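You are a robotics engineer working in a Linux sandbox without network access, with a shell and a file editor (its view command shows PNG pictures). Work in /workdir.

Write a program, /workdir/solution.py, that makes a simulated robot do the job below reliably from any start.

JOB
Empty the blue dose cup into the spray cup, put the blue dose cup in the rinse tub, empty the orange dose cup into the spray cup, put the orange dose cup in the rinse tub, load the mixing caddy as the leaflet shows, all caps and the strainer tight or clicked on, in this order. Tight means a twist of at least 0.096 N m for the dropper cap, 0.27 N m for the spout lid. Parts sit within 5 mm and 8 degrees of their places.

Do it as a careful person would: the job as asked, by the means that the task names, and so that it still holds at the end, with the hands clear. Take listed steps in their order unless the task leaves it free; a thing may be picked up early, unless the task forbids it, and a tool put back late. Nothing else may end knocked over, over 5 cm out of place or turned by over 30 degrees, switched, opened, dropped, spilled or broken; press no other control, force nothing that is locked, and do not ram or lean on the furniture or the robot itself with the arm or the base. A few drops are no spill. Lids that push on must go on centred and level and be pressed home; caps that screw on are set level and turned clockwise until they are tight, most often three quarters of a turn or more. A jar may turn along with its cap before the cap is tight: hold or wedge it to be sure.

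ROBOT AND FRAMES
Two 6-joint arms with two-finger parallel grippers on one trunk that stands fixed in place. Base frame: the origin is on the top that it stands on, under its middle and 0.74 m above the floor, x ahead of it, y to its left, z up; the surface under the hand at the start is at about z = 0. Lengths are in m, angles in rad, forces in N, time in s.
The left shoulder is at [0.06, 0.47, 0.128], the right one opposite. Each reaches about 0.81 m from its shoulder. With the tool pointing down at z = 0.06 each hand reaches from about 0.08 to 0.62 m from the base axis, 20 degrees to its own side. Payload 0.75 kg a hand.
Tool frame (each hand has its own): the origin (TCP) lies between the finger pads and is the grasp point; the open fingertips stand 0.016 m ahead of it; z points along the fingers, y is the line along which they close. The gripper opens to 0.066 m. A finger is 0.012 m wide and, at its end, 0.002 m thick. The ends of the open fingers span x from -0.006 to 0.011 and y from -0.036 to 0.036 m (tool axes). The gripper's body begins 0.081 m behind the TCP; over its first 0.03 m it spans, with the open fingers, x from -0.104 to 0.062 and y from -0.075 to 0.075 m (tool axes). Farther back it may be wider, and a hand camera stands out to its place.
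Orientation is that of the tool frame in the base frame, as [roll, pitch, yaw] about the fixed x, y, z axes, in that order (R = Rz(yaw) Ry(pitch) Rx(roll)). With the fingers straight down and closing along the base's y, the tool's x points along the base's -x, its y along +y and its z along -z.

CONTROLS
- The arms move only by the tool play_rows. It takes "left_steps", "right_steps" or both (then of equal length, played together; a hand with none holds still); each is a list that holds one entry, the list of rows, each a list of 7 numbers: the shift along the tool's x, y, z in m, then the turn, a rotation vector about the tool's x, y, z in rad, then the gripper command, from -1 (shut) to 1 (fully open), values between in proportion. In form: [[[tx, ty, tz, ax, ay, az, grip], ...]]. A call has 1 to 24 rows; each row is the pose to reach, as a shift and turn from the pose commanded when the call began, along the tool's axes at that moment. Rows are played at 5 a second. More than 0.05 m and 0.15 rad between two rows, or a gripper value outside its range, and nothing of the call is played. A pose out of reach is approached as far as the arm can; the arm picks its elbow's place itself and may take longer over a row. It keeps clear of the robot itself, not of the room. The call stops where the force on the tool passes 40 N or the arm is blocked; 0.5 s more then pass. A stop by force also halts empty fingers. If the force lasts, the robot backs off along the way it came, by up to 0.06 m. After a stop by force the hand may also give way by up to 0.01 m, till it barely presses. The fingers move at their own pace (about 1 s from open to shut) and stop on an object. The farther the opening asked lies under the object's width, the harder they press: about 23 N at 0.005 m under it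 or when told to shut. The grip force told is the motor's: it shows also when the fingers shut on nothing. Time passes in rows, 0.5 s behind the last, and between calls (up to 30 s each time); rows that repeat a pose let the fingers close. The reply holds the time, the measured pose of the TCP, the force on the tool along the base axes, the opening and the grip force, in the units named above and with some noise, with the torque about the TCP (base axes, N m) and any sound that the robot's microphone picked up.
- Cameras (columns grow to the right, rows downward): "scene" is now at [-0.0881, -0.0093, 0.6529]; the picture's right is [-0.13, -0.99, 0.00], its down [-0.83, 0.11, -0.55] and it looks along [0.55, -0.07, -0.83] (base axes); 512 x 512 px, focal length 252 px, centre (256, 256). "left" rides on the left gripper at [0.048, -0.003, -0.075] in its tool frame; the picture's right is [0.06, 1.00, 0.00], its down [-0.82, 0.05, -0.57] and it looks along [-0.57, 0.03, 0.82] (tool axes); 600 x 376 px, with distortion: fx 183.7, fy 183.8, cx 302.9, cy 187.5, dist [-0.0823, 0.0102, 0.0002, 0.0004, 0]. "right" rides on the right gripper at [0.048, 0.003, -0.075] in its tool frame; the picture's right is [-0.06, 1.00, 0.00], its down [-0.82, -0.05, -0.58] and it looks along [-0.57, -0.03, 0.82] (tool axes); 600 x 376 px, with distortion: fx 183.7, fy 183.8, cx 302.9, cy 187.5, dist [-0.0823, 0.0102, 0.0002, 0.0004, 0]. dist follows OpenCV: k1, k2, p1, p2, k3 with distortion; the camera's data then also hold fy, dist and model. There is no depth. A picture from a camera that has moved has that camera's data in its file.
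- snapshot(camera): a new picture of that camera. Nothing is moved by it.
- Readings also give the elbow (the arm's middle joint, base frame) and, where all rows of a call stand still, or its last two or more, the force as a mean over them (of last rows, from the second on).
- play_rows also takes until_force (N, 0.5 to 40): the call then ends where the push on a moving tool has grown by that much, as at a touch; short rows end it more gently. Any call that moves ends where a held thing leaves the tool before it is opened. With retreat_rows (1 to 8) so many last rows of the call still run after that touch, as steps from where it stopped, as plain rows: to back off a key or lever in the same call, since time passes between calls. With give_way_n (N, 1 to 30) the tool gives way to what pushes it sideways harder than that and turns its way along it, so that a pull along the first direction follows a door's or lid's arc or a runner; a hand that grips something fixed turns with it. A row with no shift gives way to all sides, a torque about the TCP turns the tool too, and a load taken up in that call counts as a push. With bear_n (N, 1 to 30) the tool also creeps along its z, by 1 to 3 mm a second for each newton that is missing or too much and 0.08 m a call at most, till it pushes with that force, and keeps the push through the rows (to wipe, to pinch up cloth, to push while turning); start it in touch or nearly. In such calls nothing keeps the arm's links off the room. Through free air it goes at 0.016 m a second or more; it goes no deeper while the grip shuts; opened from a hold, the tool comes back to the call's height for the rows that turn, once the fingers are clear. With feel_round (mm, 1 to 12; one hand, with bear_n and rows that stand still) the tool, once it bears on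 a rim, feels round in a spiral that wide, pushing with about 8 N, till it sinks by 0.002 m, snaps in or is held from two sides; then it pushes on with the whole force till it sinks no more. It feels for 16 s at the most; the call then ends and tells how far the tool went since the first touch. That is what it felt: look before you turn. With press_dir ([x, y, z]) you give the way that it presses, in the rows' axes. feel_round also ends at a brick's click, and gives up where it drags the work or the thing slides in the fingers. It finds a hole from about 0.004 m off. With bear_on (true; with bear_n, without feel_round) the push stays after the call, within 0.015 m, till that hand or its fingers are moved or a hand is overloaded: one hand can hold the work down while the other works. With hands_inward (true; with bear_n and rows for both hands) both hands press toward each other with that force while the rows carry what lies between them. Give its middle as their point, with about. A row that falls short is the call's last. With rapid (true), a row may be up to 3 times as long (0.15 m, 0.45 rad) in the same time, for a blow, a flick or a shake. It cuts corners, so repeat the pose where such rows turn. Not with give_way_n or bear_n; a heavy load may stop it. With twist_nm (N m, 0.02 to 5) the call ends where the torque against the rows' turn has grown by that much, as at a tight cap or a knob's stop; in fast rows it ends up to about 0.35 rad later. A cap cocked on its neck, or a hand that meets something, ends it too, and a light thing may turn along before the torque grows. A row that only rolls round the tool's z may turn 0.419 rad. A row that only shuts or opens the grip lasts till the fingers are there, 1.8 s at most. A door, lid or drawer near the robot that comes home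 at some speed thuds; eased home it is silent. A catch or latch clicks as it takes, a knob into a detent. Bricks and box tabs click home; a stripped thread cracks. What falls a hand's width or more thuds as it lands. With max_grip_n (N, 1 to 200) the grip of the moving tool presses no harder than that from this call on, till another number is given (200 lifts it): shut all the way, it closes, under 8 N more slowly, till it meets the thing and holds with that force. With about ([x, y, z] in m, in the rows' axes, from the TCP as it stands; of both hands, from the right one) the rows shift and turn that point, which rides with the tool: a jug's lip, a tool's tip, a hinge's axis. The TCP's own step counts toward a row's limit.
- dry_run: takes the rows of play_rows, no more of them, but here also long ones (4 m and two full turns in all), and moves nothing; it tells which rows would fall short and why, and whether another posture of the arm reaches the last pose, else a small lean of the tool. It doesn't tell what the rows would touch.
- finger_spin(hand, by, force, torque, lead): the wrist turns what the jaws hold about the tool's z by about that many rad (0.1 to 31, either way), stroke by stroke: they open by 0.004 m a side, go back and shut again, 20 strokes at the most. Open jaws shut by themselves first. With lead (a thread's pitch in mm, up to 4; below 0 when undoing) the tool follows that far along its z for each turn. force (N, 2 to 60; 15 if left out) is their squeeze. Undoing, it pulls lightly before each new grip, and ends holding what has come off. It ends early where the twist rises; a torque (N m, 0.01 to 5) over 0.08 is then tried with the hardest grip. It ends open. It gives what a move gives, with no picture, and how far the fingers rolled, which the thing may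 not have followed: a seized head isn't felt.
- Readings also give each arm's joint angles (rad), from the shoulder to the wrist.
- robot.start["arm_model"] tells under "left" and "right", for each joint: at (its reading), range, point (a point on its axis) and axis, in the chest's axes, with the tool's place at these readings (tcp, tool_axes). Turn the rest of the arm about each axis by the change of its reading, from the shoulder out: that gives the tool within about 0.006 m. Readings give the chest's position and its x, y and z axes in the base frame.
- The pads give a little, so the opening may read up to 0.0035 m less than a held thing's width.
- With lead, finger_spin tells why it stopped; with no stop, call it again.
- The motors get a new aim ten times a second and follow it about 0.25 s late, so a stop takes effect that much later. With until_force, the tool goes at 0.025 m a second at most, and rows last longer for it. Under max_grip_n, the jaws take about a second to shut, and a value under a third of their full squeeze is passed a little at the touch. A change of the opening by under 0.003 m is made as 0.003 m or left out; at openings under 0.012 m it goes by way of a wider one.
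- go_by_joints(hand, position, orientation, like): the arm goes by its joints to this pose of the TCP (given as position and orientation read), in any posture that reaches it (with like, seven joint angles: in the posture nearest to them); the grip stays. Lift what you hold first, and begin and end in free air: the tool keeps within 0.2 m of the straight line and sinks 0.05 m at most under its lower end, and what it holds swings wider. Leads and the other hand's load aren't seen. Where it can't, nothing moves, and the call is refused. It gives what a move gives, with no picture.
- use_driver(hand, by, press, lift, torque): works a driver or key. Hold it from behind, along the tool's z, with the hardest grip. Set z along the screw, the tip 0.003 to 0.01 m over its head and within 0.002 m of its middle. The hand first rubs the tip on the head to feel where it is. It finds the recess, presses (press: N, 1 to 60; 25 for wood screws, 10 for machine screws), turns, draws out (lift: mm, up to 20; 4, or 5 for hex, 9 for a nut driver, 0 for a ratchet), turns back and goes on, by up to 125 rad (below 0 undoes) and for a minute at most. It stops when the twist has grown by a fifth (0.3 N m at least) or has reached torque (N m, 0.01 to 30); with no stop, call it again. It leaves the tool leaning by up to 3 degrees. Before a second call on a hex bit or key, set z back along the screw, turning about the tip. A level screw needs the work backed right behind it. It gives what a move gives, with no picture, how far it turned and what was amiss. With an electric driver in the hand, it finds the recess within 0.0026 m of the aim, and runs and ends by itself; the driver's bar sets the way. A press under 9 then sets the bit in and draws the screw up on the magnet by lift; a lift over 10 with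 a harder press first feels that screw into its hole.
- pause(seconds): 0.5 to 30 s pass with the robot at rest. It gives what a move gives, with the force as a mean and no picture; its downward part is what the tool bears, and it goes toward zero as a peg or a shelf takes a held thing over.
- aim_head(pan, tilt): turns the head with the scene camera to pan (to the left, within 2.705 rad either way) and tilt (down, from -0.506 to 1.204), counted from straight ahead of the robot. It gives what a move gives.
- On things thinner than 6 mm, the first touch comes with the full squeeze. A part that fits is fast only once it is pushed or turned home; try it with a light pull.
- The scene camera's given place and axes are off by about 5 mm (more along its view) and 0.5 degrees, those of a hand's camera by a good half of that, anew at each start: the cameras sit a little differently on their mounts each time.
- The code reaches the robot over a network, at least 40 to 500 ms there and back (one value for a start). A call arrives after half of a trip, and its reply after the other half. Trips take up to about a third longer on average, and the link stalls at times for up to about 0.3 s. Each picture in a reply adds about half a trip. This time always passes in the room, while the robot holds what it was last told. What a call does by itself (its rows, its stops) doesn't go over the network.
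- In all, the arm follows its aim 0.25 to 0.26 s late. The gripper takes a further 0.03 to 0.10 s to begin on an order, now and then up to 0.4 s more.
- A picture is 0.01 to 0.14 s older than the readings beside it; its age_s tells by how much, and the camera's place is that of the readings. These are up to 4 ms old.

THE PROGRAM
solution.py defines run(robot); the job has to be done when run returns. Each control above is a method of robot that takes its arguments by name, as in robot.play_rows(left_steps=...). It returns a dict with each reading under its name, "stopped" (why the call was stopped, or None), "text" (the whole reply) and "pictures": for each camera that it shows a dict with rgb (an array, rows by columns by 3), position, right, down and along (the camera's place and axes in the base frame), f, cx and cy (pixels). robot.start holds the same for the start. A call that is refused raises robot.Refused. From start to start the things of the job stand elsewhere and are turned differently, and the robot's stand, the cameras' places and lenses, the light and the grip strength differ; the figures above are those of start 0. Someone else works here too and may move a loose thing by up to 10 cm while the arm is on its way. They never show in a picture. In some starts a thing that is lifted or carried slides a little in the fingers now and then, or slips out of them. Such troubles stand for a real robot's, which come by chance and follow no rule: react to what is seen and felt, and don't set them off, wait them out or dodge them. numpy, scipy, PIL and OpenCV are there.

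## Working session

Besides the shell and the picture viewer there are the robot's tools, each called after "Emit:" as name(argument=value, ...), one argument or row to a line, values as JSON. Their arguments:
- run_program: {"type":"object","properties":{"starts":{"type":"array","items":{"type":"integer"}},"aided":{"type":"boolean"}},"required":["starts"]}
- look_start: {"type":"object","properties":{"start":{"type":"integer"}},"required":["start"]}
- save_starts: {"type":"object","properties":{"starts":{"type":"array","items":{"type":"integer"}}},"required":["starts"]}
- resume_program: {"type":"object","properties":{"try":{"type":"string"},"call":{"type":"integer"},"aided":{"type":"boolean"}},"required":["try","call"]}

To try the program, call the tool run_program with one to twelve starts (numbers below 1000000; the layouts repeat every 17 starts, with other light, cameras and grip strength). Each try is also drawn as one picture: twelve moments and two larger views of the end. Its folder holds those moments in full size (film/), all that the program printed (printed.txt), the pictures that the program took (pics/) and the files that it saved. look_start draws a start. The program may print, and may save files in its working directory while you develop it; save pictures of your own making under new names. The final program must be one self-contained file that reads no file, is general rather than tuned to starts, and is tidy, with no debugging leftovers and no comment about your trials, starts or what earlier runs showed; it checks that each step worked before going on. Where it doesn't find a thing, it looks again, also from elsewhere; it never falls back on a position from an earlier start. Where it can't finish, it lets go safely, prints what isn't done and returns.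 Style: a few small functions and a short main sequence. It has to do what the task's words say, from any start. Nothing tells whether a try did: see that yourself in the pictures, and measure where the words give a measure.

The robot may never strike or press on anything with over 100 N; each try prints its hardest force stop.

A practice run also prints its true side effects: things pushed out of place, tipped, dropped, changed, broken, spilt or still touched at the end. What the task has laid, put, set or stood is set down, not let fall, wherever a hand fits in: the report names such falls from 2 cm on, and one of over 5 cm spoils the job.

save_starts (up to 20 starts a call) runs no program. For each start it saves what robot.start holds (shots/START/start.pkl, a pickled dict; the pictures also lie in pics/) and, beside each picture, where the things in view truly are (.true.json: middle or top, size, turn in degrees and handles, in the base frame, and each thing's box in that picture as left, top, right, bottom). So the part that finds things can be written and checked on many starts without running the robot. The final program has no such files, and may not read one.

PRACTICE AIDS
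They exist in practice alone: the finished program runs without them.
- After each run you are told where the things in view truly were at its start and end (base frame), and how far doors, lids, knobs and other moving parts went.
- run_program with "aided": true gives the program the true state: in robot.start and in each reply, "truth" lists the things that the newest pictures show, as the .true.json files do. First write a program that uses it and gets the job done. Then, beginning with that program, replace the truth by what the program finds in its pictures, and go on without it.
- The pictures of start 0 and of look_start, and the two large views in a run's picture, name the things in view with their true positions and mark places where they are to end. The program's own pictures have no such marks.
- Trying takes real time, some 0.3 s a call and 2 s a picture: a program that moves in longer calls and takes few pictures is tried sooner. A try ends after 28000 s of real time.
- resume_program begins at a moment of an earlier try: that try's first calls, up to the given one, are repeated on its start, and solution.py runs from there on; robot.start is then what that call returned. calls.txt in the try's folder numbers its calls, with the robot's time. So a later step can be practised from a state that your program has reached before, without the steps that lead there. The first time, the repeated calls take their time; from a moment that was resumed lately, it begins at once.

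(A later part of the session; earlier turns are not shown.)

```bash
cd /workdir/src; cat p7_handling.py
```

```text
# ---------------------------------------------------------------- choosing grips and places

PAD_MIDDLE = 2.5 * MM
FINGERTIPS, AJAR = shift(-3.5 * MM, 0, -0.016), 0.03
MIDDLE_OF_REACH = np.array([0.26, 0, 0])
AZIMUTHS = turn(Z, np.arange(0, 360, 10) * DEG)


@dataclass(eq=False)
class Grip:
    """The tool's pose on a round thing, the width between the fingers there, and how wide they open and how hard they press."""
    pose: np.ndarray
    width: float
    opening: float
    force: float
    cost: float


def grips(name, height, depth, leans, force=200, cost=0.0, slack=14):
    """Grips across a thing at a height in mm, which lies at a depth ahead of the TCP; the first lean on its axis is the best."""
    shape = SHAPES[name]
    width = 2 * np.interp(height * MM, shape.z, shape.r)
    return [Grip(shift(z=height * MM) @ turn(Y, np.pi + lean * DEG) @ shift(-PAD_MIDDLE * min(abs(lean) / 30, 1), 0, -depth * MM),
                 width, min(width + slack * MM, OPENING), force, cost + abs(lean - leans[0]) / 40) for lean in leans]


def end_grips(name, depth, slack=12):
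    """Grips on both ends of a thing that lies."""
    length = SHAPES[name].height
    return [Grip(shift(z=length / 2) @ turn(X, side * np.pi / 2) @ shift(-PAD_MIDDLE, 0, -depth * MM), length, length + slack * MM, 200, 2)
            for side in (1, -1)]


def cap_grips(name, height):
    return (grips(name, height - 8, 8, (0, 12, -12)) + grips(name, height - 6.5, 10, (30, -30, 45, -45, 60, -60), cost=1)
            + grips(name, height / 2, 10, (135, -135), cost=1) + end_grips(name, 8))


def bottle_grips(name, waist):
    return (grips(name, SHAPES[name].height / MM - 8, 8, (0, 15, -15, 30, -30))
            + grips(name, waist, 2, (50, -50, 65, -65, 40, -40), cost=1.5)
            + grips(name, 0.71 * waist, 8, (70, -70, 90, -90, 115, -115, 50, -50), cost=2, slack=10)
            + grips(name, 0.5 * waist, 8, (70, -70, 90, -90, 115, -115), cost=2, slack=10))


GRIPS = {
    **{state + name: bottle_grips(state + name, waist) for name, waist in zip(BOTTLES, (92, 72, 58)) for state in ("", "capped ")},
    **{name: cap_grips(name, 19) for name in DROPPER_CAPS},
    **{name: grips(name, 29, 6, (40, 30, -40, -30, -55, 15, 0), force=7) for name in DOSE_CUPS},
    "spray cup": grips("spray cup", 68, 4, (0, 15, -15, 30, -30, 45, -45), force=14),
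    "capped spray cup": grips("capped spray cup", 99, 10, (0, 12, -12, 25, -25, 40, -40)),
    "spout lid": grips("spout lid", 28, 11, (0, 12, -12, 25, -25)),
    "strainer": (grips("strainer", 18.5, 12, (45, -45, 55, -55, 35, -35, 0, 80, -80, 100, -100, 135, -135), slack=11)
                 + end_grips("strainer", 13, slack=9)),
    "dust cap": cap_grips("dust cap", 28),
}


@dataclass
class Seat:
    """Where a thing belongs: a pose on another thing, or on the table, and how far it goes in after the first touch."""
    base: Thing
    offset: np.ndarray
    depth: float = 0.0

    @property
    def pose(self):
        return self.base.pose @ self.offset if self.base else self.offset

    def moved(self, step):
        return Seat(self.base, self.offset @ step, self.depth)

    def miss(self, thing):
        """Where a thing's foot is, seen from the seat."""
        return (inverse(self.pose) @ thing.pose)[:3, 3]

    def holds(self, thing):
        miss = self.miss(thing)
        return (norm(miss[:2]) < (4 if self.depth else 15) * MM and -9 * MM < miss[Z] < 3.5 * MM
                and tilt_of(inverse(self.pose) @ thing.pose) < 6 * DEG and not thing.holder)


@contextmanager
def imagined(thing, seat):
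    """Has a thing on a seat for the time being."""
    kept = thing.anchor, thing.holder, thing.base
    thing.anchor, thing.holder, thing.base = seat.offset @ inverse(thing.local_pose) @ thing.anchor, None, seat.base
    yield
    thing.anchor, thing.holder, thing.base = kept


def posture_cost(q):
    """Low where the joints are far from their limits and the wrist is not wound up; high at the limits, endless beyond."""
    spare = limit_room(q)
    cost = 0.25 * q[..., 3] ** 2 + 0.06 * q[..., 5] ** 2 + 2 * np.maximum(0.45 - spare, 0) + 6 * (spare < 0)
    return np.where(spare > -0.03, cost, np.inf)


def tightness_cost(gaps):
    return np.where(gaps > 0.5 * MM, 0.4 / np.maximum(gaps / MM, 0.5) ** 0.5, np.inf)


def holding_costs(world, arm, thing, seat, hold, opening):
    """For each azimuth of a hold, how awkward it is to have a thing on a seat, to back off from it and to lift it."""
    tools = seat.pose @ AZIMUTHS @ hold
    q = arm.joints_to(np.array([tools, tools @ shift(z=-0.05), shift(z=0.02 + seat.depth) @ tools]))
    costs = posture_cost(q[0]) + np.where(limit_room(q[1:]).min(0) > -0.05, 0, np.inf)
    lever = norm(seat.pose[:2, 2] * (hold[2, 3] - 0.44 * thing.shape.height)) * (thing.name.endswith(BOTTLES) and lies(seat.pose))
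    costs += np.where((tilt_of(tools) > 100 * DEG) & (lever < 0.022), 8 * tools[:, 2, 1] ** 2 + 120 * lever, np.inf)
    fine = np.isfinite(costs)
    if fine.any():
        gaps = room(world, arm, q[:, fine], opening, without=[thing]) - [[0], [4 * MM], [2 * MM]]
        costs[fine] += tightness_cost(gaps.min(0)) + 2 * arm.is_near_body(q[1, fine], opening)
    return costs + world.whims() + world.whims(len(costs)) / 2


def grip_costs(world, thing, seat):
    """How awkward it is to hold a thing on a seat, for each arm, grip and azimuth."""
    return np.array([[holding_costs(world, arm, thing, seat, grip.pose, grip.opening) + grip.cost / 2
                      for grip in GRIPS[thing.name]] for arm in world.arms])


@dataclass
class Hold:
    """An arm with a grip at one azimuth of a thing, or at several in the order of a clockwise turn."""
    arm: Arm
    grip: Grip
    poses: np.ndarray
    slant: float = 0.0


def standoff(distance, slant):
    """The tool drawn back from a thing, straight or at a slant along the gap between the fingers."""
    return shift(distance * np.sin(slant), 0, -distance * np.cos(slant))


def taking_costs(world, thing):
    """How awkward it is, for each arm and grip, to take a thing from where it is; if it is held, only that grip is to be had."""
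    if thing.holder:
        return np.array([[0 if arm is thing.holder and grip is arm.grip else np.inf for grip in GRIPS[thing.name]] for arm in world.arms])
    return grip_costs(world, thing, Seat(None, thing.pose)).min(-1)


def choose_hold(world, thing, later_costs):
    """The best hold on a thing where it is, given what each arm and grip will cost later on; None if there is none."""
    costs = grip_costs(world, thing, Seat(None, thing.pose)) + later_costs[..., None]
    for arm, number, azimuth in zip(*np.unravel_index(cheapest(costs.ravel())[:40], costs.shape)):
        grip = GRIPS[thing.name][number]
        if world.arms[arm].is_allowed(thing.pose @ AZIMUTHS[azimuth] @ grip.pose, grip.opening, 6 * MM):
            return Hold(world.arms[arm], grip, AZIMUTHS[azimuth] @ grip.pose)
    return None


def free_seats(world, thing, near):
    """Resting poses on the bare table and the boards, with room around them, those near a place first."""
    spots = grid(np.arange(0.13, 0.45, 0.02), np.arange(-0.34, 0.35, 0.02), [0])
    floors = world.floor_under(spots[:, None] + (thing.shape.radius + 0.012) * circle(12))
    spots = spots[(np.ptp(floors, axis=1) == 0) & (floors[:, 0] < 0.01)]
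    gaps = clearance(spots[:, None] + UP * 0.025 + thing.shape.radius * circle(12), world.obstacles(thing)).min(1)
    spots = spots[np.argsort(norm(spots[:, :2] - near) - 6 * gaps)[:np.sum(gaps > 0.015)]]
    for _ in range(6):
        if len(spots):
            yield Seat(None, world.resting(thing, spots[:1], False)[0])
            spots = spots[norm(spots - spots[0]) > 0.06]


def stopover_seats(world, thing):
    """Free seats near the middle; a thing that does not stand may also be laid down, with any heading."""
    seats = list(free_seats(world, thing, (0.27, np.clip(thing.middle[Y], -0.1, 0.1))))
    spots = np.array([[*seat.pose[:2, 3], heading] for seat in seats for heading in np.arange(0, 360, 90) * DEG])
    poses = world.resting(thing, spots.reshape(-1, 3), True)
    skins = carry(poses, thing.shape.skin)
    free = (np.ptp(world.floor_under(skins), axis=1) == 0) & (clearance(skins, world.obstacles(thing)).min(1) > 0.012)
    lying = [Seat(None, pose) for pose in poses[free][:12]]
    return seats * (thing.name != "strainer") + lying * bool(lies(thing.pose) or thing.name == "strainer")


def stopover(world, thing, final_costs):
    """A seat to which a thing can be brought and from which it can be gripped so as to go on, with each grip's cost there."""
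    seats, first_costs = stopover_seats(world, thing), taking_costs(world, thing)
    costs = [grip_costs(world, thing, seat).min(-1) for seat in seats]
    totals = [(first_costs + cost).min() + min((cost + final_costs).min(), 50) + tilt_of(seat.pose) for seat, cost in zip(seats, costs)]
    if not np.isfinite(min(totals, default=np.inf)):
        raise Trouble(f"neither hand can take the {thing.name} anywhere")
    return seats[np.argmin(totals)], costs[np.argmin(totals)]


def turned_seat(world, arm, thing, seat):
    """The seat, spun about its axis so that the arm gets the held thing there best."""
    hold = inverse(thing.local_pose)
    costs = holding_costs(world, arm, thing, seat, hold, arm.grip.opening)
    if not np.isfinite(costs.min()):
        raise Trouble(f"the {arm.name} arm cannot bring the {thing.name} to its place")
    return seat.moved(AZIMUTHS[np.argmin(costs + 0.15 * effort(arm.q, arm.joints_to(seat.pose @ AZIMUTHS @ hold)))])


# ---------------------------------------------------------------- picking and placing

def confirm(cell, arm, thing, *around):
    """Looks from where the hand is and makes sure that a thing, and others if in view, are where they were believed to be."""
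    before, shares = thing.middle, cell.look(arm, thing, *around)
    for seen in (thing, *around):
        if max(shares.get(part, part not in thing.stack()) for part in seen.stack()) < FOUND_SHARE or norm(thing.middle - before) > 0.015:
            seen.doubted = True
            raise Trouble(f"the {seen.name} is not where it was")


def approach(cell, thing, hold):
    """Brings the open fingers round a thing, looking on the way."""
    arm = hold.arm
    arm.opening = hold.grip.opening
    travel(cell.world, arm, arm.joints_to(thing.pose @ hold.poses @ standoff(0.05, hold.slant)))
    confirm(cell, arm, thing)
    arm.settle(thing.pose @ hold.poses @ standoff(0.026, hold.slant), 1.5 * MM)
    confirm(cell, arm, thing)
    arm.settle(thing.pose @ hold.poses, 0.8 * MM)


def squeeze(arm, thing, grip):
    arm.set_fingers(0, grip.force)
    if not -6 * MM < arm.width - grip.width < 3 * MM:
        raise Trouble(f"the fingers did not get the {thing.name}")


def pick(cell, thing, hold):
    """Grips a thing, which centres it between the fingers, and lifts it."""
    arm, grip = hold.arm, hold.grip
    approach(cell, thing, hold)
    error = gap(arm.tool, thing.pose @ hold.poses) * (1, 0, 1, 0, 1, 0)
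    squeeze(arm, thing, grip)
    thing.put(arm.tool @ nudge(error) @ inverse(hold.poses), np.array([1.5 * MM, 0.5 * MM, 1.5 * MM, 1.5 * DEG, 3 * DEG, 1.5 * DEG]), arm)
    arm.grip = grip
    arm.glide(shift(z=0.02) @ arm.tool)
    confirm(cell, arm, thing)


def tool_for(thing, seat, height):
    """The tool's pose at which the held thing is at a height over its seat."""
    return shift(z=height) @ seat.pose @ inverse(thing.local_pose)


def lower(thing, seat):
    """Lowers a held thing step by step; false if it meets something before it is on its seat."""
    arm = thing.holder
    arm.settle(tool_for(thing, seat, seat.depth + 2.5 * MM), 0.6 * MM if seat.depth else 1.5 * MM, thing.local_pose[:3, 3])
    for height in [*np.arange(seat.depth - 5 * MM, MM, -9 * MM), -2 * MM]:
        for further in 0, 1.5 * MM, 3 * MM:
            arm.glide(tool_for(thing, seat, height - further), 0.004, free=False)
            if (thing.pose - seat.pose)[Z, 3] < max(height, 0) + 3 * MM:
                break
        else:
            return False
    return True


def set_down(cell, thing, seat):
    """Carries a held thing over a seat, lines it up, with the other hand's camera if it has to fit, and lowers it."""
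    world, arm, helper, postures = cell.world, thing.holder, thing.holder.partner, []
    thing.goal = seat = turned_seat(world, arm, thing, seat)
    around = [seat.base] if seat.base else []
    travel(world, arm, arm.joints_to(tool_for(thing, seat, seat.depth + 0.02)))
    for attempt in range(7):
        confirm(cell, arm, thing, *around)
        if seat.depth:
            arm.settle(tool_for(thing, seat, seat.depth + 6 * MM), MM, thing.local_pose[:3, 3])
            if attempt < 2:
                with suppress(Trouble):
                    cell.aim(helper, seat.pose[:3, 3] + UP * seat.depth, 0.07 + thing.shape.reach, postures)
                    postures.append(helper.q)
            cell.look(helper if postures else arm)
        arrived = lower(thing, seat.moved(shift(*(attempt > 1) * MM * circle(5)[attempt % 5])))
        for base in around:
            base.jostle()
        if arrived:
            return
        arm.glide(tool_for(thing, seat, seat.depth + 6 * MM))
    raise Trouble(f"the {thing.name} does not go onto its place")


def back_off(arm, opening, slant=0):
    """Takes the strain out of the arm, opens the fingers and draws them away."""
    arm.follow([arm.q], free=False)
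    arm.set_fingers(opening)
    arm.glide(arm.tool @ standoff(0.04, slant), 0.01)


def let_go(cell, thing, base=None):
    arm = thing.holder
    thing.put(thing.pose, spread(1.2 * MM, 2 * MM, 2 * DEG, 2 * DEG), base=base)
    if thing.rides:
        thing.put(base.pose @ shift(z=thing.local_pose[Z, 3]), spread(0.4 * MM, 2 * MM, DEG, 0), base=base)
        base.jostle()
    back_off(arm, arm.grip.opening)
    confirm(cell, arm, thing)
    cell.rest()


def hover(cell, arm, thing, hold):
    """Brings the fingertips to just above a place on a thing, and shuts them after a look between them."""
    arm.opening = AJAR
    travel(cell.world, arm, arm.joints_to(shift(z=0.025) @ thing.pose @ hold))
    confirm(cell, arm, thing)
    arm.set_fingers(0)
    arm.settle(shift(z=3 * MM) @ thing.pose @ hold, MM)


def lift_off(cell, arm):
    arm.glide(shift(z=0.03) @ arm.tool, 0.01)
    arm.opening = OPENING
    cell.rest()


def rolling_tools(thing, side):
    """Paths on which the edge of the fingertips rolls a lying thing to one side, for some postures of the hand."""
    shape = thing.shape
    belly = along(carry(thing.pose, UP[None] * shape.z[shape.r > 0.95 * shape.radius].mean())[0], UP, side)
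    for first, lean, roll in grid([-25, -10, 5], [25, 15, 35], [0, 180]) * DEG:
        angles = np.linspace(first, 30 * DEG, 6)
        edges = belly @ shift(shape.radius * (angles - first + np.sin(angles)), 0, shape.radius * np.cos(angles))
        yield edges @ turn(Y, np.pi + lean) @ shift(6.5 * MM) @ turn(Z, roll) @ FINGERTIPS


def roll_away(cell, thing):
    """Rolls a thing that lies where no hand can take it a little toward the side with more room."""
    world, side = cell.world, unit(np.cross(thing.pose[:3, 2], UP))
    skin, walls = carry(thing.pose, thing.shape.skin), world.obstacles(thing)
    side = max((side, -side), key=lambda way: clearance(skin + 0.015 * way, walls).mean() + way @ (MIDDLE_OF_REACH - thing.middle) / 100)
    plans = list(product(rolling_tools(thing, side) if lies(thing.pose) else [], world.arms))
    costs = [posture_cost(arm.joints_to(tools)).max() + tightness_cost(room(world, arm, arm.joints_to(tools), AJAR, without=[thing]).min())
             for tools, arm in plans]
    for tools, arm in (plans[number] for number in cheapest(costs + np.arange(len(plans)) / 10 + world.whims(len(plans)))):
        if arm.is_allowed(tools[0], AJAR, 3 * MM):
            holds = inverse(thing.pose) @ tools
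            hover(cell, arm, thing, holds[0])
            arm.go(arm.joints_to(shift(z=-1.5 * MM) @ thing.pose @ holds), 0.003, push=-3 * UP)
            thing.put(shift(*thing.shape.radius * side) @ thing.pose, world.resting_spread(thing, 5 * MM))
            lift_off(cell, arm)
            return find(cell, thing)
    raise Trouble(f"neither hand can get at the {thing.name}")


def first_hold(world, thing, later_costs):
    """The best hold for what is to come, or else one that gets a thing to a stopover; None if there is neither."""
    with suppress(Trouble):
        return choose_hold(world, thing, later_costs) or choose_hold(world, thing, stopover(world, thing, later_costs)[1])
    return None


def take_for(cell, thing, later_costs):
    """Gets a thing into a hand, with a grip that suits what is to come; sets it down and grips anew if need be."""
    world = cell.world
    for _ in range(7):
        costs = later_costs()
        if not thing.holder:
            hold = first_hold(world, thing, costs)
            if not hold:
                roll_away(cell, thing)
                continue
            pick(cell, thing, hold)
        if np.isfinite(taking_costs(world, thing) + costs).any():
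            return
        set_down(cell, thing, stopover(world, thing, costs)[0])
        let_go(cell, thing)
    raise Trouble(f"no grip on the {thing.name} suits")


def put(cell, thing, seat):
    """Brings a thing to a seat, unless it is there already."""
    if not seat.holds(thing):
        take_for(cell, thing, lambda: grip_costs(cell.world, thing, seat).min(-1))
        set_down(cell, thing, seat)
        let_go(cell, thing, seat.base)
    if not seat.holds(thing):
        raise Trouble(f"the {thing.name} does not sit right")


def keep(cell, thing, seat):
    """Looks whether a thing is still on its seat, and puts it back if not."""
    find(cell, thing)
    cell.rest()
    put(cell, thing, seat)


def make_room(cell, thing, cost):
    """Moves a thing to a free seat if what is to be done with it costs much, and much less there."""
    world, cost_here = cell.world, cost()
    if cost_here < 6:
        return
    best, taking = (cost_here - 2, None), taking_costs(world, thing)
    for seat in free_seats(world, thing, MIDDLE_OF_REACH[:2]):
        with imagined(thing, seat):
            total = cost() + (taking + grip_costs(world, thing, seat).min(-1)).min() / 4
        if total < best[0]:
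            best = total, seat
    if best[1]:
        put(cell, thing, best[1])


# ---------------------------------------------------------------- pouring

POUR_TILTS = np.arange(0, 126, 12.5) * DEG


def pouring_tools(dose, cup, hold, heading, side):
    """The tool's poses as a dose cup tips, toward a heading and over a side of its rim, into the cup's mouth."""
    mouth = carry(cup.pose, UP[None] * cup.shape.height)[0] + UP * cup.shape.radius * np.sin(tilt_of(cup.pose)) / 2
    heights = 14 * MM + 36 * MM * np.maximum(np.cos(POUR_TILTS), 0) ** 2
    lips = (shift(*mouth) @ turn(Z, heading))[..., None, :, :] @ shift(-6 * MM, 0, heights) @ turn(Y, POUR_TILTS)
    return lips @ (shift(-dose.shape.radius, 0, -dose.shape.height) @ turn(Z, side) @ hold)[..., None, :, :]


def plan_pour(world, arm, dose, cup, hold, width):
    """The cost, heading and side of the best pour with a hold; the liquid runs out between the fingers."""
    closing = np.arctan2(hold[1, 1], hold[0, 1])
    heading, side = grid(np.arange(0, 360, 15) * DEG, np.array([60, 90, 120, -60, -90, -120]) * DEG - closing).T
    q = arm.joints_to(pouring_tools(dose, cup, hold, heading, side))
    costs = posture_cost(q).max(-1) + np.where(np.abs(np.diff(q, axis=1)).max((1, 2)) < 0.6, 0, np.inf) + np.cos(side + closing) ** 2
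    plans = [(np.inf, None, None)]
    for best in cheapest(costs)[:20]:
        spare = room(world, arm, q[best], width, (dose, inverse(hold))).min()
        if spare > 2 * MM:
            plans.append((costs[best] + 6 * (spare < 4.5 * MM), heading[best], side[best]))
        if spare > 4.5 * MM:
            break
    return min(plans, key=lambda plan: plan[0])


def pouring_costs(world, dose, cup):
    return np.array([[plan_pour(world, arm, dose, cup, grip.pose, grip.width)[0] for grip in GRIPS[dose.name]] for arm in world.arms])


def pour(cell, dose, cup):
    """Tips a held dose cup over the cup, looking while it is still too upright to run, and lets it drain."""
    world, arm = cell.world, dose.holder
    cost, *way = plan_pour(world, arm, dose, cup, inverse(dose.local_pose), arm.width)
    if not np.isfinite(cost):
        raise Trouble(f"the {dose.name} cannot be tipped over the {cup.name}")

    def path():
        return arm.joints_to(pouring_tools(dose, cup, inverse(dose.local_pose), *way))

    travel(world, arm, arm.joints_to(shift(z=0.012) @ arm.tool_at(path()[0])))
    confirm(cell, arm, dose, cup)
    arm.go(path()[:4], 0.015)
    confirm(cell, arm, dose, cup)
    arm.settle(arm.tool_at(path()[3]), 2 * MM)
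    arm.go(path()[4:], 0.008)
    cell.robot.pause(seconds=5)
    world.belief.loosen(cup.slot[6:], (4 * MM) ** 2)
    confirm(cell, arm, dose)
    tilt = tilt_of(dose.pose)
    arm.go(path()[::-1], 0.02)
    if tilt < 105 * DEG:
        raise Trouble(f"the {dose.name} did not tip far enough")


def empty(cell, dose, cup, next_seat):
    """Empties a dose cup into the cup, if possible with a grip that also gets it to its next seat."""
    world = cell.world

    def costs():
        return pouring_costs(world, dose, cup) + np.minimum(grip_costs(world, dose, next_seat).min(-1), 10)

    if not dose.holder:
        make_room(cell, cup, lambda: costs().min())
    take_for(cell, dose, costs)
    pour(cell, dose, cup)
```

```bash
cd /workdir/dev; awk '{n=substr($0,2,4)+0} /^\[/{if(n>=726&&n<=772)print}' /workdir/runs/042_start38/out.txt | cut -c1-260; cat sh.py | head -40; cat full.py
```

```text
[ 726] CHECKPOINT 13 call 726
[ 726] STEP 13 put the spray cup in the caddy real 1713
[ 726] pick  spray cup hold(right,grip(w52,l-0),1)
[ 726]   approach  spray cup hold(right,grip(w52,l-0),1)
[ 729]     look right dtool [-0.4  0.2 -0.2] spr_cup:91
[ 735]     settle right calls 6 err [ 0.9 -0.7  0.3] [4. 2. 0.]
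[ 736]     look right dtool [-0.4  0.5  0.1] spr_cup:88
[ 739]     settle right calls 3 err [-0.2 -0.3 -0.5] [ 4. -1. -1.]
[ 740]   fingers right (0,14) -> 0.0512 12.9 moved [-0.2 -0.  -0.3]
[ 742]   look right dtool [-0.5  0.   0.1] cap_glo:41 spr_cup:53(4.8,3.4)
[ 742] set_down  spray cup seat(caddy,[ 0.281 -0.101  0.008])
[ 745]   look right dtool [-0.6 -0.1  0. ] caddy:90 spr_cup:49
[ 751]   settle right calls 6 err [ 1.3  0.5 -0.9] [-3. -3. -3.]
[ 754]   look left dtool [-0.7 -1.6  0. ] spr_cup:42
[ 754]   lower spray cup seat(caddy,[ 0.281 -0.101  0.008])
[ 760]     settle right calls 6 err [-0.8  0.2 -0.9] [-1. -3. -1.]
[ 763]    -> True
[ 763] let_go  spray cup caddy
[ 765]   fingers right (0.066) -> 0.0659 0.1 moved [0. 0. 0.]
[ 767]   look right dtool [-0.3 -0.3 -0.1] spr_cup:58(12.8,7.7)
[ 770] recover  keep_load=1
[ 770] find  caddy
[ 770]   inspect  caddy
[ 772]     look right dtool [ 0.3 -0.4 -0.3] spr_cup:16
# python3 sh.py RUN n1 n2 ... [-c cols] [-s scale]: tile overlays
import sys,glob,cv2,numpy as np
a=sys.argv[1:]; cols=2; sc=.66
if '-c' in a: i=a.index('-c'); cols=int(a[i+1]); del a[i:i+2]
if '-s' in a: i=a.index('-s'); sc=float(a[i+1]); del a[i:i+2]
crop=None
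if '-x' in a: i=a.index('-x'); crop=[int(v) for v in a[i+1].split(',')]; del a[i:i+2]
d=f'/workdir/runs/{a[0]}'; F=sorted(glob.glob(d+'/ov/*'))
sel=[]
for x in a[1:]:
    lo,hi=(x.split('-')+[x])[:2]; sel+=[f for f in F if int(lo)<=int(f.split('/')[-1][:4])<=int(hi)]
ims=[]
for f in sel:
    im=cv2.imread(f)
    if crop: im=im[crop[1]:crop[3],crop[0]:crop[2]]
    im=cv2.resize(im,None,fx=sc,fy=sc,interpolation=cv2.INTER_AREA if sc<1 else cv2.INTER_CUBIC); cv2.putText(im,f.split('/')[-1][:-4],(4,16),0,.55,(0,0,255),2); ims.append(im)
h,w=max(i.shape[0] for i in ims),max(i.shape[1] for i in ims); W=np.zeros((h*((len(ims)+cols-1)//cols),w*cols,3),np.uint8)
for j,im in enumerate(ims): W[j//cols*h:j//cols*h+im.shape[0],j%cols*w:j%cols*w+im.shape[1]]=im
cv2.imwrite('/tmp/a.png',W); print(len(ims),W.shape)
# dev: the whole job with tracing and a checkpoint before each step
from tr import *
CFG=json.load(open('/workdir/dev/cfg.json'))
_rec=World.reconsider
def reconsider(self,thing,views,place,reach,*a):
    p=thing.pose; _rec(self,thing,views,place,reach,*a); g=gap(p,thing.pose)
    if np.abs(g).max()>1e-9: note('reconsidered',thing.name,(p[:3,3]).round(3),round(tilt_of(p)/DEG),'->',thing.pose[:3,3].round(3),round(tilt_of(thing.pose)/DEG))
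    if reach>.1 or CFG.get('keep_views'): os.makedirs('views',exist_ok=True); c=G['cell']; R=c.robot; c.robot=None; [setattr(a,'robot',None) for a in c.arms]; pickle.dump((c,thing,views),open(f'views/{R.n}_{thing.name}.pkl','wb')); c.robot=R; [setattr(a,'robot',R) for a in c.arms]
World.reconsider=reconsider
_pt=lib.plan_twist
def plan_twist(*a):
    r=_pt(*a); note('plan_twist',short(r)); return r
lib.plan_twist=plan_twist
_lr=lib.look_round
def look_round(cell,*a):
    G['views']=_lr(cell,*a); return G['views']
lib.look_round=look_round
_in=lib.inspect
def inspect(cell,thing):
    r=_in(cell,thing); v=G['views']
    if v: note('INSPECTED',thing.name,'%.2f'%r,'agree %.2f rate %.2f'%(cell.world.agreement(thing,v),cell.world.rate(thing,thing.pose[None],v)[0]),'base' if thing.base else '',(truth_gap(thing) or [''])[0])
    return r
lib.inspect=inspect
for n in ('roll_away',): wrap(lib,n)
START=int(os.getcwd().split('start')[-1]) if 'start' in os.getcwd() else 0
def gaps(cell):
    note('GAPS',' '.join(f'{abbr(t.name)}:{truth_gap(t)[0]},{truth_gap(t)[2]}/{truth_gap(t)[3]}' for t in cell.world.known(PARTS) if truth_gap(t)))
@guarded
def run(robot):
    cell=begin(robot,CFG.get('ck')); R=G['R']
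    if not CFG.get('ck'): cell.steps=list(steps_of_job(cell.world)); cell.number=0
    only=CFG.get('steps',{}); only=only.get(str(START%17),only.get('*'))
    try:
        if not CFG.get('ck'): lib.survey(cell); note('FOUND',' '.join(f'{abbr(t.name)}:{t.middle.round(3)},{tilt_of(t.pose)/DEG:.0f}' if t.known else abbr(t.name)+':MISSING' for t in cell.world.things.values())); gaps(cell)
        while cell.steps and cell.number<CFG.get('until',99):
            if only is not None and cell.number not in only: cell.steps.pop(0); cell.number+=1; continue
            checkpoint(cell,str(cell.number)); note('STEP',cell.number,cell.steps[0][0],'real',round(time.time()-T0))
            attempt(cell,*cell.steps[0][1:]); cell.steps.pop(0); cell.number+=1
        print('DONE',cell.number); note('DONE')
    except (Trouble,robot.Refused) as trouble:
        note('GIVING UP',trouble); print('GIVING UP at',cell.number,trouble)
        with suppress(robot.Refused): lib.recover(cell,False)
    cell.rest(); checkpoint(cell,'end')
```

```bash
cd /workdir/src; cat p4_world.py
```

```text
# ---------------------------------------------------------------- what is believed about robot and things

class Belief:
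    """Mean and covariance of all unknown errors."""

    def __init__(self):
        self.mean, self.covariance = np.zeros(0), np.zeros((0, 0))

    def add(self, spreads):
        slot = np.arange(len(spreads)) + len(self.mean)
        self.mean, self.covariance = np.pad(self.mean, (0, len(slot))), np.pad(self.covariance, (0, len(slot)))
        self.loosen(slot, np.diag(np.square(spreads)))
        return slot

    def fade(self, slot, share):
        self.mean[slot] *= share
        self.covariance[slot] *= share
        self.covariance[:, slot] *= share

    def loosen(self, slot, covariance):
        self.covariance[np.ix_(slot, slot)] += covariance

    def saved(self):
        return self.mean.copy(), self.covariance.copy()

    def restore(self, saved):
        self.mean, self.covariance = saved[0].copy(), saved[1].copy()

    def twists(self, slot, pose_for):
        """How a pose that depends on a slot's errors moves with each error, in the base frame."""
        poses = pose_for(self.mean[slot] + 1e-6 * np.eye(len(slot) + 1, len(slot)))
        twists = np.zeros((6, len(self.mean)))
        twists[:, slot] = adjoint(poses[-1]) @ gap(poses[-1], poses[:-1]).T / 1e-6
        return twists


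def spread(across, height, tilt, yaw):
    return np.array([across, across, height, tilt, tilt, yaw])


MISSED_SHARE, FOUND_SHARE, LIKELY_SHARE, SURE_SHARE, WELL_FOUND_SHARE = 0.25, 0.4, 0.5, 0.72, 0.8
SLIDE_SPREAD = np.array([3 * MM, MM, 5 * MM, 1.5 * DEG, 8 * DEG, 1.5 * DEG])


class Head:
    """The scene camera."""

    def __init__(self, belief):
        self.belief, self.name, self.gain = belief, "scene", np.ones(3, np.float32)
        self.slot = belief.add(spread(5 * MM, 8 * MM, 0.5 * DEG, 0.5 * DEG))

    def setting(self, told_pose):
        return told_pose

    def camera_at(self, told_pose, errors=None):
        return told_pose @ nudge(self.belief.mean[self.slot] if errors is None else errors)

    def forget_posture(self):
        """The head stays as it is."""


class ArmModel:
    """Where an arm truly is at given joint readings."""

    BASE, OFFSETS, SAG, REST, MOUNT = (slice(i, i + 6) for i in range(0, 30, 6))
    REST_SPREAD = spread(0.5 * MM, 0.5 * MM, 0.002, 0.002)

    def __init__(self, belief, name, mount):
        self.belief, self.name, self.gain = belief, name, np.ones(3, np.float32)
        self.slot = belief.add(np.r_[spread(5 * MM, 4 * MM, 0.005, 0.005), [0.03] * 6, [0.008] * 6,
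                                     self.REST_SPREAD, spread(3 * MM, 3 * MM, 0.006, 0.006)])
        self.told_shoulder, self.mount = shift(*SHOULDERS[name]), mount
        self.q, self.seen_at, self.width = np.zeros(6), np.zeros(6), OPENING

    def setting(self, told_pose):
        return joints_for(inverse(self.told_shoulder) @ told_pose @ inverse(self.mount))

    def links_at(self, q, errors=None):
        errors = self.belief.mean[self.slot] if errors is None else errors
        shoulder = self.told_shoulder @ nudge(errors[..., self.BASE])
        q = q + errors[..., self.OFFSETS] + errors[..., self.SAG] * gravity_loads(q)
        elbow, _, tool = link_poses(q)
        return shoulder @ turn(Z, q[..., 0]) @ turn(Y, q[..., 1]), shoulder @ elbow, displaced(shoulder @ tool, errors[..., self.REST])

    def tool_at(self, q, errors=None):
        return self.links_at(q, errors)[2]

    def camera_at(self, q, errors=None):
        errors = self.belief.mean[self.slot] if errors is None else errors
        return self.tool_at(q, errors) @ self.mount @ nudge(errors[..., self.MOUNT])

    def joints_to(self, tool):
        """The readings at which the tool truly has a pose."""
        errors = self.belief.mean[self.slot]
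        q = joints_for(inverse(self.told_shoulder @ nudge(errors[self.BASE])) @ displaced(tool, -errors[self.REST]))
        q = q - errors[self.OFFSETS]
        return q - errors[self.SAG] * gravity_loads(q)

    @property
    def tool(self):
        return self.tool_at(self.q)

    def twists(self):
        return self.belief.twists(self.slot, lambda errors: self.tool_at(self.q, errors))

    def bodies(self, q=None, width=None):
        """Shapes and poses of fingers, hand and links."""
        upper_arm, forearm, tool = self.links_at(self.q if q is None else q)
        half = (self.width if width is None else width) / 2
        return ([(shape, tool @ shift(y=sign * half)) for sign, shape in FINGERS] + [(shape, tool) for shape in HAND_BLOCKS]
                + [(FOREARM_BLOCK, forearm), (UPPER_ARM_BLOCK, upper_arm)])

    def forget_posture(self):
        """What the model left unexplained in one posture holds less in another."""
        share = np.exp(-0.03 - norm((self.q - self.seen_at)[:5]) / 0.7)
        self.belief.fade(self.slot[self.REST], share)
        self.belief.loosen(self.slot[self.REST], np.diag((1 - share ** 2) * self.REST_SPREAD ** 2))
        self.seen_at = self.q


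class Thing:
    """A shape with its pose, kept in the frame of what carries it: the hand that holds it or the thing that it sits in."""

    def __init__(self, belief, name):
        self.belief, self.name = belief, name
        self.slot = belief.add(np.r_[np.zeros(6), 4 * MM])
        self.anchor, self.holder, self.base, self.known, self.doubted = np.eye(4), None, None, False, False
        self.goal, self.turned = None, 0.0

    @property
    def shape(self):
        return SHAPES[self.name]

    @property
    def frame(self):
        return self.holder.tool if self.holder else self.base.pose if self.base else np.eye(4)

    @property
    def local_pose(self):
        return self.anchor @ nudge(self.belief.mean[self.slot[:6]])

    @property
    def pose(self):
        return self.frame @ self.local_pose

    @property
    def middle(self):
        return carry(self.pose, self.shape.middle[None])[0]

    def saved(self):
        return self.anchor, self.base, self.known, self.belief.saved()

    def restore(self, saved):
        self.anchor, self.base, self.known = saved[:3]
        self.belief.restore(saved[3])

    @property
    def rides(self):
        """Whether it sits on another part, and so on that part's axis."""
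        return bool(self.base) and self.base.name not in FLATS

    def stack(self):
        """The thing and the parts that it sits on."""
        return [self] + (self.base.stack() if self.rides else [])

    def put(self, pose, spreads, holder=None, base=None):
        self.holder, self.base, self.known = holder, base, True
        self.anchor = inverse(self.frame) @ pose
        self.belief.fade(self.slot[:6], 0)
        self.loosen(spreads)

    def loosen(self, spreads):
        """Adds doubt along and about the room's axes, at the thing's middle; if held, the tool's axes, at the TCP."""
        steps = adjoint(inverse(self.pose) @ (self.frame if self.holder else shift(*self.middle))) * spreads
        steps[5] *= self.name in FLATS
        self.belief.loosen(self.slot[:6], steps @ steps.T)

    def jostle(self):
        """A thing that was touched may have shifted and tilted, and so may what it sits in."""
        self.loosen(spread(MM, 0, 0, 0.3 * DEG) if self.name in FLATS else
                    spread(0.1 * MM, 0.7 * MM, 0.1 * DEG, 0) if self.rides else spread(0.7 * MM, 0.5 * MM, 0.8 * DEG, 0))
        if self.base:
            self.base.jostle()

    def twists(self):
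        """How its pose, and the level of a liquid in it, move with each error."""
        twists, carrier = np.zeros((7, len(self.belief.mean))), self.holder or self.base
        if carrier:
            twists[:6] = carrier.twists()[:6]
        twists[:6, self.slot[:6]], twists[6, self.slot[6]] = adjoint(self.pose), 1
        return twists

    def placed(self, outline):
        """Outline points in the base frame, with a liquid's surface level."""
        pose, points = self.pose, outline["point"].copy()
        rise = self.belief.mean[self.slot[6]] - points[:, :2] @ pose[2, :2] / max(pose[2, 2], 0.5)
        points[:, 2] += outline["liquid"] * rise
        return carry(pose, points)


class World:
    """All things, and the ways to correct and find them in pictures."""

    def __init__(self, belief, arms):
        self.belief, self.arms, self.head = belief, arms, Head(belief)
        self.unseen_height, self.whim, self.random = 0.17, 0.0, np.random.default_rng(0)
        self.things = {name: Thing(belief, name) for name in (*FLATS, *PARTS)}

    def __getitem__(self, name):
        return self.things[name]

    def known(self, names=None):
        return [thing for name, thing in self.things.items() if thing.known and (names is None or name in names)]

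    def load_of(self, arm):
        return next((thing for thing in self.known() if thing.holder is arm), None)

    def whims(self, *shape):
        """Random extra costs, so that what has failed is not tried again in just the same way."""
        return self.whim * self.random.random(shape)

    def bodies(self, without=()):
        return FIXTURES + [(thing.shape, thing.pose) for thing in self.known() if thing not in without]

    def obstacles(self, thing):
        """What stands in a thing's way on the table."""
        return [body for body in self.bodies([thing]) if body[0].height > 0.01]

    def view(self, camera, picture):
        bodies = [body for arm in self.arms for body in arm.bodies()[:len(FINGERS) if arm is camera else None]]
        return View(camera, picture, bodies)

    def visible_outline(self, view, thing):
        pose = thing.pose
        outline = thing.shape.outline(carry(inverse(pose), view.eye[None])[0])
        pixels, inside = view.project(carry(pose, outline["point"]))
        spacing = np.clip(view.focal[0] * thing.shape.reach / norm(thing.middle - view.eye) / 15, 0.7, 3)
        outline = outline[inside][np.unique((pixels[inside] / spacing).round() @ (1, 2000), return_index=True)[1]]
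        outline = outline[~hidden(view.eye, carry(pose, outline["point"]), [(thing.shape, pose)], -0.5 * MM)]
        return outline[~hidden(view.eye, thing.placed(outline), view.robot_bodies + self.bodies([thing]), 1.5 * MM)]

    def measure(self, view, thing, outline, camera_twists, zoom, blur):
        """Finds the edges near a thing's outline, and how they would move with its pose against the camera."""
        points, rotation = thing.placed(outline), thing.pose[:3, :3]
        pixels = view.project(points)[0]
        slopes = np.stack([view.project(points + 1e-5 * axis)[0] - pixels for axis in np.eye(3)], -1) / 1e-5
        tangents, outward = ((slopes @ (outline[field] @ rotation.T)[..., None])[..., 0] for field in ("tangent", "outward"))
        normals = unit(tangents)[:, ::-1] * (1, -1)
        normals *= np.where((normals * outward).sum(-1, keepdims=True) < 0, -1, 1)
        pulls = (normals[:, None] @ slopes)[:, 0]
        rows = np.c_[pulls, np.cross(points, pulls), outline["liquid"] * (pulls @ rotation[:, 2])]
        twists = thing.twists() - np.pad(camera_twists, ((0, 1), (0, 0)))
        frame = np.pad(adjoint(shift(*thing.middle)), (0, 1))
        floor = frame @ np.diag(np.r_[spread(blur, blur, *[0.1 * MM / thing.shape.reach + 2 * blur] * 2), 0] ** 2) @ frame.T
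        doubt = np.sqrt(np.abs(((rows @ (twists @ self.belief.covariance @ twists.T + floor)) * rows).sum(-1)))
        reach = np.maximum(np.minimum(1.5 + 2.5 * doubt, 28) * zoom, 2)
        return Sighting(rows, twists, floor, reach, *find_edges(view, outline, pixels, normals, reach))

    def rough_fit(self, view, things, slot):
        """The errors in a slot, drawn from the belief, that make things resemble a picture best."""
        random, covariance = np.random.default_rng(0), self.belief.covariance[np.ix_(slot, slot)]
        twists = {thing: (thing.twists()[:6] - view.twists())[:, slot] for thing in things}
        leaders = np.zeros((30, len(slot)))
        for scatter in (1, 0.4, 0.2, 0.1):
            draws = leaders + scatter * random.multivariate_normal(0 * leaders[0], covariance, (22, len(leaders)), check_valid="ignore")
            draws = draws.reshape(-1, len(slot))
            ratings = sum(resemblance(view, thing.shape, nudge(draws @ twist.T) @ thing.pose) for thing, twist in twists.items())
            leaders = draws[np.argsort(-ratings)[np.arange(30) // 3]]
        return self.belief.mean[slot] + leaders[0]

    def correct(self, view, things, keep_robot=False, vague_slot=None):
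        """Fits the belief to the outlines of things in a picture; gives for each the share that was found."""
        belief, prior, zoom, settled = self.belief, self.belief.mean.copy(), 1.0, 0
        view.refresh()
        if vague_slot is not None:
            belief.mean[vague_slot], zoom = self.rough_fit(view, things, vague_slot), 0.4
            view.refresh()
        camera_twists, blur = (0 * view.twists(), 1.2 * MM) if keep_robot else (view.twists(), 0.15 * MM)
        for round_number in range(12):
            if round_number % 2 == 0:
                outlines = {thing: self.visible_outline(view, thing) for thing in things}
            sightings = {thing: self.measure(view, thing, outline, camera_twists, zoom, blur)
                         for thing, outline in outlines.items() if len(outline) >= 10}
            if not sightings:
                belief.mean = prior
                return {}
            start = belief.mean.copy()
            for sharpness in (0.4, 1, 1):
                parts = [sighting.evidence(belief.mean - start, start - prior, sharpness) for sighting in sightings.values()]
                information, pull = (sum(part) for part in zip(*parts))
                covariance = np.linalg.solve(np.eye(len(prior)) + belief.covariance @ information, belief.covariance)
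                belief.mean = prior + covariance @ pull
            view.refresh()
            zoom *= 0.62
            settled += all(sighting.reach.max() <= 2 for sighting in sightings.values())
            if settled == 2:
                break
        belief.covariance = (covariance + covariance.T) / 2
        return {thing: sighting.found_share() for thing, sighting in sightings.items() if len(sighting.offsets) >= 16}

    def follow_up(self, thing, view):
        """Tries whether a thing that a picture does not bear out well has shifted a little; gives the share found."""
        belief, before = self.belief, self.belief.saved()
        share = self.correct(view, [thing]).get(thing, 0)
        kept, needed = belief.saved() if share >= FOUND_SHARE else before, max(share + 0.12, 0.55)
        stack = thing.stack()
        for vague_slot in None, np.concatenate([part.slot[:6] for part in stack]):
            belief.restore(before)
            self.unsettle(thing)
            better = self.correct(view, stack, vague_slot=vague_slot).get(thing, 0)
            if better > needed:
                share, kept, needed = better, belief.saved(), better + 0.03
        belief.restore(kept)
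        view.refresh()
        return share

    def unsettle(self, thing):
        """Adds as much doubt as a thing can have shifted; a cap moves mostly with its jar."""
        if thing.holder:
            thing.loosen(SLIDE_SPREAD)
        elif not thing.base:
            thing.loosen(self.resting_spread(thing, 4 * MM))
        elif thing.rides:
            thing.loosen(spread(0.3 * MM, 2 * MM, 0.7 * DEG, 0))
            self.unsettle(thing.base)
        else:
            thing.loosen(spread(3 * MM, 2 * MM, 3 * DEG, 0))

    def floor_under(self, points, without=()):
        """Height of what a thing would stand on at these places."""
        floor = np.zeros(points.shape[:-1])
        for flat in self.known(FLOOR_HEIGHTS):
            if flat not in without:
                local = carry(inverse(flat.pose), points)[..., :2]
                floor = np.maximum(floor, FLOOR_HEIGHTS[flat.name] * (np.abs(local) < flat.shape.corners[0, 2, :2]).all(-1))
        return floor

    def resting(self, thing, spots, lying):
        """Poses of a thing that stands or lies with its middle over spots, given as x, y and heading."""
        poses = shift(spots[:, 0], spots[:, 1]) @ turn(Z, spots[:, 2])
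        if thing.name in FLATS:
            return poses
        poses = poses @ turn(Y, lying * thing.shape.lying_tilt) @ shift(*-thing.shape.middle)
        poses[:, 2, 3] += self.floor_under(spots) + (thing.shape.lying_height if lying else thing.shape.height / 2)
        return poses

    def rate(self, thing, poses, views):
        """How well the pictures that should show it agree with a thing at each pose."""
        shape, others = thing.shape, self.bodies([thing])
        middles = carry(poses, UP[None] * shape.height if thing.name in FLATS else shape.opaque.middle[None])[:, 0]
        total, weights = np.zeros(len(poses)), np.zeros(len(poses))
        for view in views:
            seen = np.nonzero(view.project(middles)[1])[0]
            if thing.name not in FLATS:
                seen = seen[~hidden(view.eye, middles[seen], view.robot_bodies + others, 0)]
            if len(seen):
                weight = np.clip(view.focal[0] * shape.reach / norm(middles[seen] - view.eye) / 12, 0, 1)
                total[seen] += weight * resemblance(view, shape, poses[seen])
                weights[seen] += weight
        return total / (weights + 0.05 * len(views))

    def likely_spots(self, thing, views, low, high, lying):
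        """Places between two corners where the pictures show one of the thing's colours and nothing else stands."""
        shape = thing.shape.opaque
        step = np.clip(shape.reach / 5, 3 * MM, 7 * MM)
        spots = grid(np.arange(low[0], high[0], step), np.arange(low[1], high[1], step), [0])
        middles = carry(self.resting(thing, spots, lying), shape.middle[None])[:, 0]
        hits, looks, colours = np.zeros((2, len(spots))), np.zeros(len(spots)), np.unique(shape.colours)[:, None]
        for view in views:
            shades, inside = view.shades_at(middles)
            hits += [colour_table()[shades, colours].max(0), colour_table(True)[shades, colours].max(0)] * inside[None]
            looks += inside
        chosen = (hits[0] > 0.25 * looks) | (hits[1] > 0.55 * looks) & (self.floor_under(spots) == 0)
        if thing.name not in FLATS:
            chosen[chosen] = clearance(middles[chosen], self.bodies([thing])) > 0.6 * min(shape.radius, shape.height / 2)
        return spots[chosen]

    def search(self, thing, views, low=TABLE_LOW, high=TABLE_HIGH, ruled_out=()):
        """For each way to rest, the pose between two corners that resembles the pictures most, with its rating; the best first."""
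        random, finds = np.random.default_rng(0), []
        for lying, headings in WAYS_TO_REST.get(thing.name, STANDING_OR_LYING):
            spots = self.likely_spots(thing, views, low, high, lying)
            for place in ruled_out:
                spots = spots[norm(spots[:, :2] - place[:2]) > 0.035]
            spots = (spots[:, None] + np.outer(headings, UP)).reshape(-1, 3)
            if not len(spots):
                continue
            spots = spots[random.permutation(len(spots))[:20000]]
            for scatter in (1, 0.6, 0.3, 0):
                poses = self.resting(thing, spots, lying)
                ratings = self.rate(thing, poses, views)
                leaders = spots[np.argsort(-ratings)[:int(3 + 27 * scatter)]]
                jitter = scatter * random.normal(size=(20, len(leaders), 3)) * (3 * MM, 3 * MM, 3 * MM / thing.shape.reach)
                spots = np.concatenate([leaders, (leaders + jitter).reshape(-1, 3)])
            finds.append((poses[ratings.argmax()], ratings.max() - 0.04 * lying))
        return sorted((find for find in finds if find[1] > (0.2 if ruled_out else 0.3)), key=lambda find: -find[1])

    def locate(self, things, views, low=TABLE_LOW, high=TABLE_HIGH):
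        """Finds things anew; the clearest takes its place first, and those who wanted the same place search again."""
        finds = {thing: self.search(thing, views, low, high) for thing in things}
        while any(finds.values()):
            thing = max((thing for thing in finds if finds[thing]), key=lambda thing: finds[thing][0][1])
            self.adopt(thing, finds.pop(thing)[0][0], views)
            for rival, found in finds.items():
                if found and clearance(carry(found[0][0], rival.shape.skin), [(thing.shape, thing.pose)]).min() < -2 * MM:
                    finds[rival] = self.search(rival, views, low, high)

    def reconsider(self, thing, views, place, reach, ruled_out=()):
        """Of a thing's believed pose, the seat that it was last brought to and resting poses near by, takes the one that fits best."""
        low, high = np.clip([place[:2] - reach, place[:2] + reach], TABLE_LOW, TABLE_HIGH)
        before, finds = thing.saved(), self.search(thing, views, low, high, ruled_out)
        choices = ([(thing.goal.pose, thing.goal.base)] if thing.goal else []) + [(pose, None) for pose, _ in finds]
        for pose, _ in finds:
            if tilt_of(pose) == 0 and self.at_edge(thing, pose):
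                leans = shift(z=thing.shape.height / 2 + 4 * MM) @ turn(Z, np.arange(6) * 60 * DEG) @ turn(Y, 25 * DEG)
                choices += [(leaning, None) for leaning in pose @ leans @ shift(*-thing.shape.middle)]
        best, kept = thing.known and self.agreement(thing, views) + 0.04, before
        for pose, base in choices:
            if best > 0.85:
                break
            self.adopt(thing, pose, views, base)
            agreement = self.agreement(thing, views, unseen=0)
            if agreement > max(best, 0.6 if base else 0):
                best, kept = agreement, thing.saved()
            thing.restore(before)
        thing.restore(kept)

    def adopt(self, thing, pose, views, base=None):
        """Takes a pose for a thing and fits it to the nearest pictures."""
        thing.put(pose, np.zeros(6), base=base)
        self.unsettle(thing)
        for view in nearest_views(thing, views):
            self.correct(view, [thing], keep_robot=True)

    def agreement(self, thing, views, unseen=FOUND_SHARE):
        """The share of a thing's outline that the nearest pictures show."""
        before, shares = self.belief.saved(), []
        for view in nearest_views(thing, views):
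            thing.loosen(spread(MM, MM, 0, 0))
            shares += self.correct(view, [thing], keep_robot=True).values()
            self.belief.restore(before)
        return np.mean(shares) if shares else unseen

    def at_edge(self, thing, pose):
        """Whether a part could touch floors of different heights."""
        return thing.name not in FLATS and np.ptp(self.floor_under(
            carry(pose, thing.shape.middle[None]) + circle(16) * (4 * MM + (thing.shape.reach if lies(pose) else thing.shape.radius))))

    def resting_spread(self, thing, across):
        """The doubt about a resting pose: little in height and tilt, unless it may lean on an edge."""
        shape, lying = thing.shape, lies(thing.pose)
        if thing.name in FLATS:
            return spread(across, 0.05 * MM, 0.0005, across / shape.reach)
        if self.at_edge(thing, thing.pose):
            return spread(across, 3 * MM, min(6 * MM / shape.reach, 15 * DEG), across / shape.reach)
        return spread(across, (0.2 + 0.8 * lying) * MM, (0.2 + 2 * lying) * DEG, across / shape.reach)


def nearest_views(thing, views):
    return sorted(views, key=lambda view: norm(view.eye - thing.middle))[:8][::-1]


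@dataclass
class Sighting:
    """The edges found near one thing's outline in one picture."""
    rows: np.ndarray
    twists: np.ndarray
    floor: np.ndarray
    reach: np.ndarray
    offsets: np.ndarray
    sureness: np.ndarray

    def evidence(self, since_search, before_search, sharpness):
        """Information matrix and vector; edges far from the present fit count little."""
        scale = self.reach / 4
        misfit = sharpness * (self.offsets - self.rows @ (self.twists @ since_search)) / scale
        weighted = self.rows.T * self.sureness / (1 + misfit ** 2) / scale ** 2
        information = weighted @ self.rows
        soften = np.linalg.inv(np.eye(7) + information @ self.floor)
        pull = weighted @ self.offsets + information @ self.twists @ before_search
        return self.twists.T @ soften @ information @ self.twists, self.twists.T @ soften @ pull

    def found_share(self):
        return np.mean((np.abs(self.offsets) < 1) & (self.sureness > 0.08))


def clearance(points, bodies):
    """Distance from points to the nearest of the bodies, up to 4 cm."""
    flat = points.reshape(-1, 3)
    distance = np.full(len(flat), 0.04)
    for shape, pose in bodies:
        near = np.nonzero(norm(flat - (pose[:3, :3] @ shape.middle + pose[:3, 3])) < shape.reach + 0.04)[0]
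        distance[near] = np.minimum(distance[near], shape.distance(carry(inverse(pose), flat[near])))
    return distance.reshape(points.shape[:-1])
```

```bash
cd /workdir/dev; python3 sh.py 042_start38 729 736 742 745 754 767 -c 2 -s 1.3; ls /workdir/runs/042_start38; cat /workdir/runs/042_start38/printed.txt | tail -5
```

```text
6 (2199, 2340, 3)
calls.txt
ck_0.pkl
ck_1.pkl
ck_10.pkl
ck_11.pkl
ck_12.pkl
ck_13.pkl
ck_2.pkl
ck_3.pkl
ck_4.pkl
ck_5.pkl
ck_6.pkl
ck_7.pkl
ck_8.pkl
ck_9.pkl
ck_end.pkl
film
film.png
log.pkl
moves.pkl
out.txt
ov
pics
printed.txt
solution.py
views
GIVING UP at 13 neither hand can get at the spray cup
real 2384 cpu 333 calls 968
```

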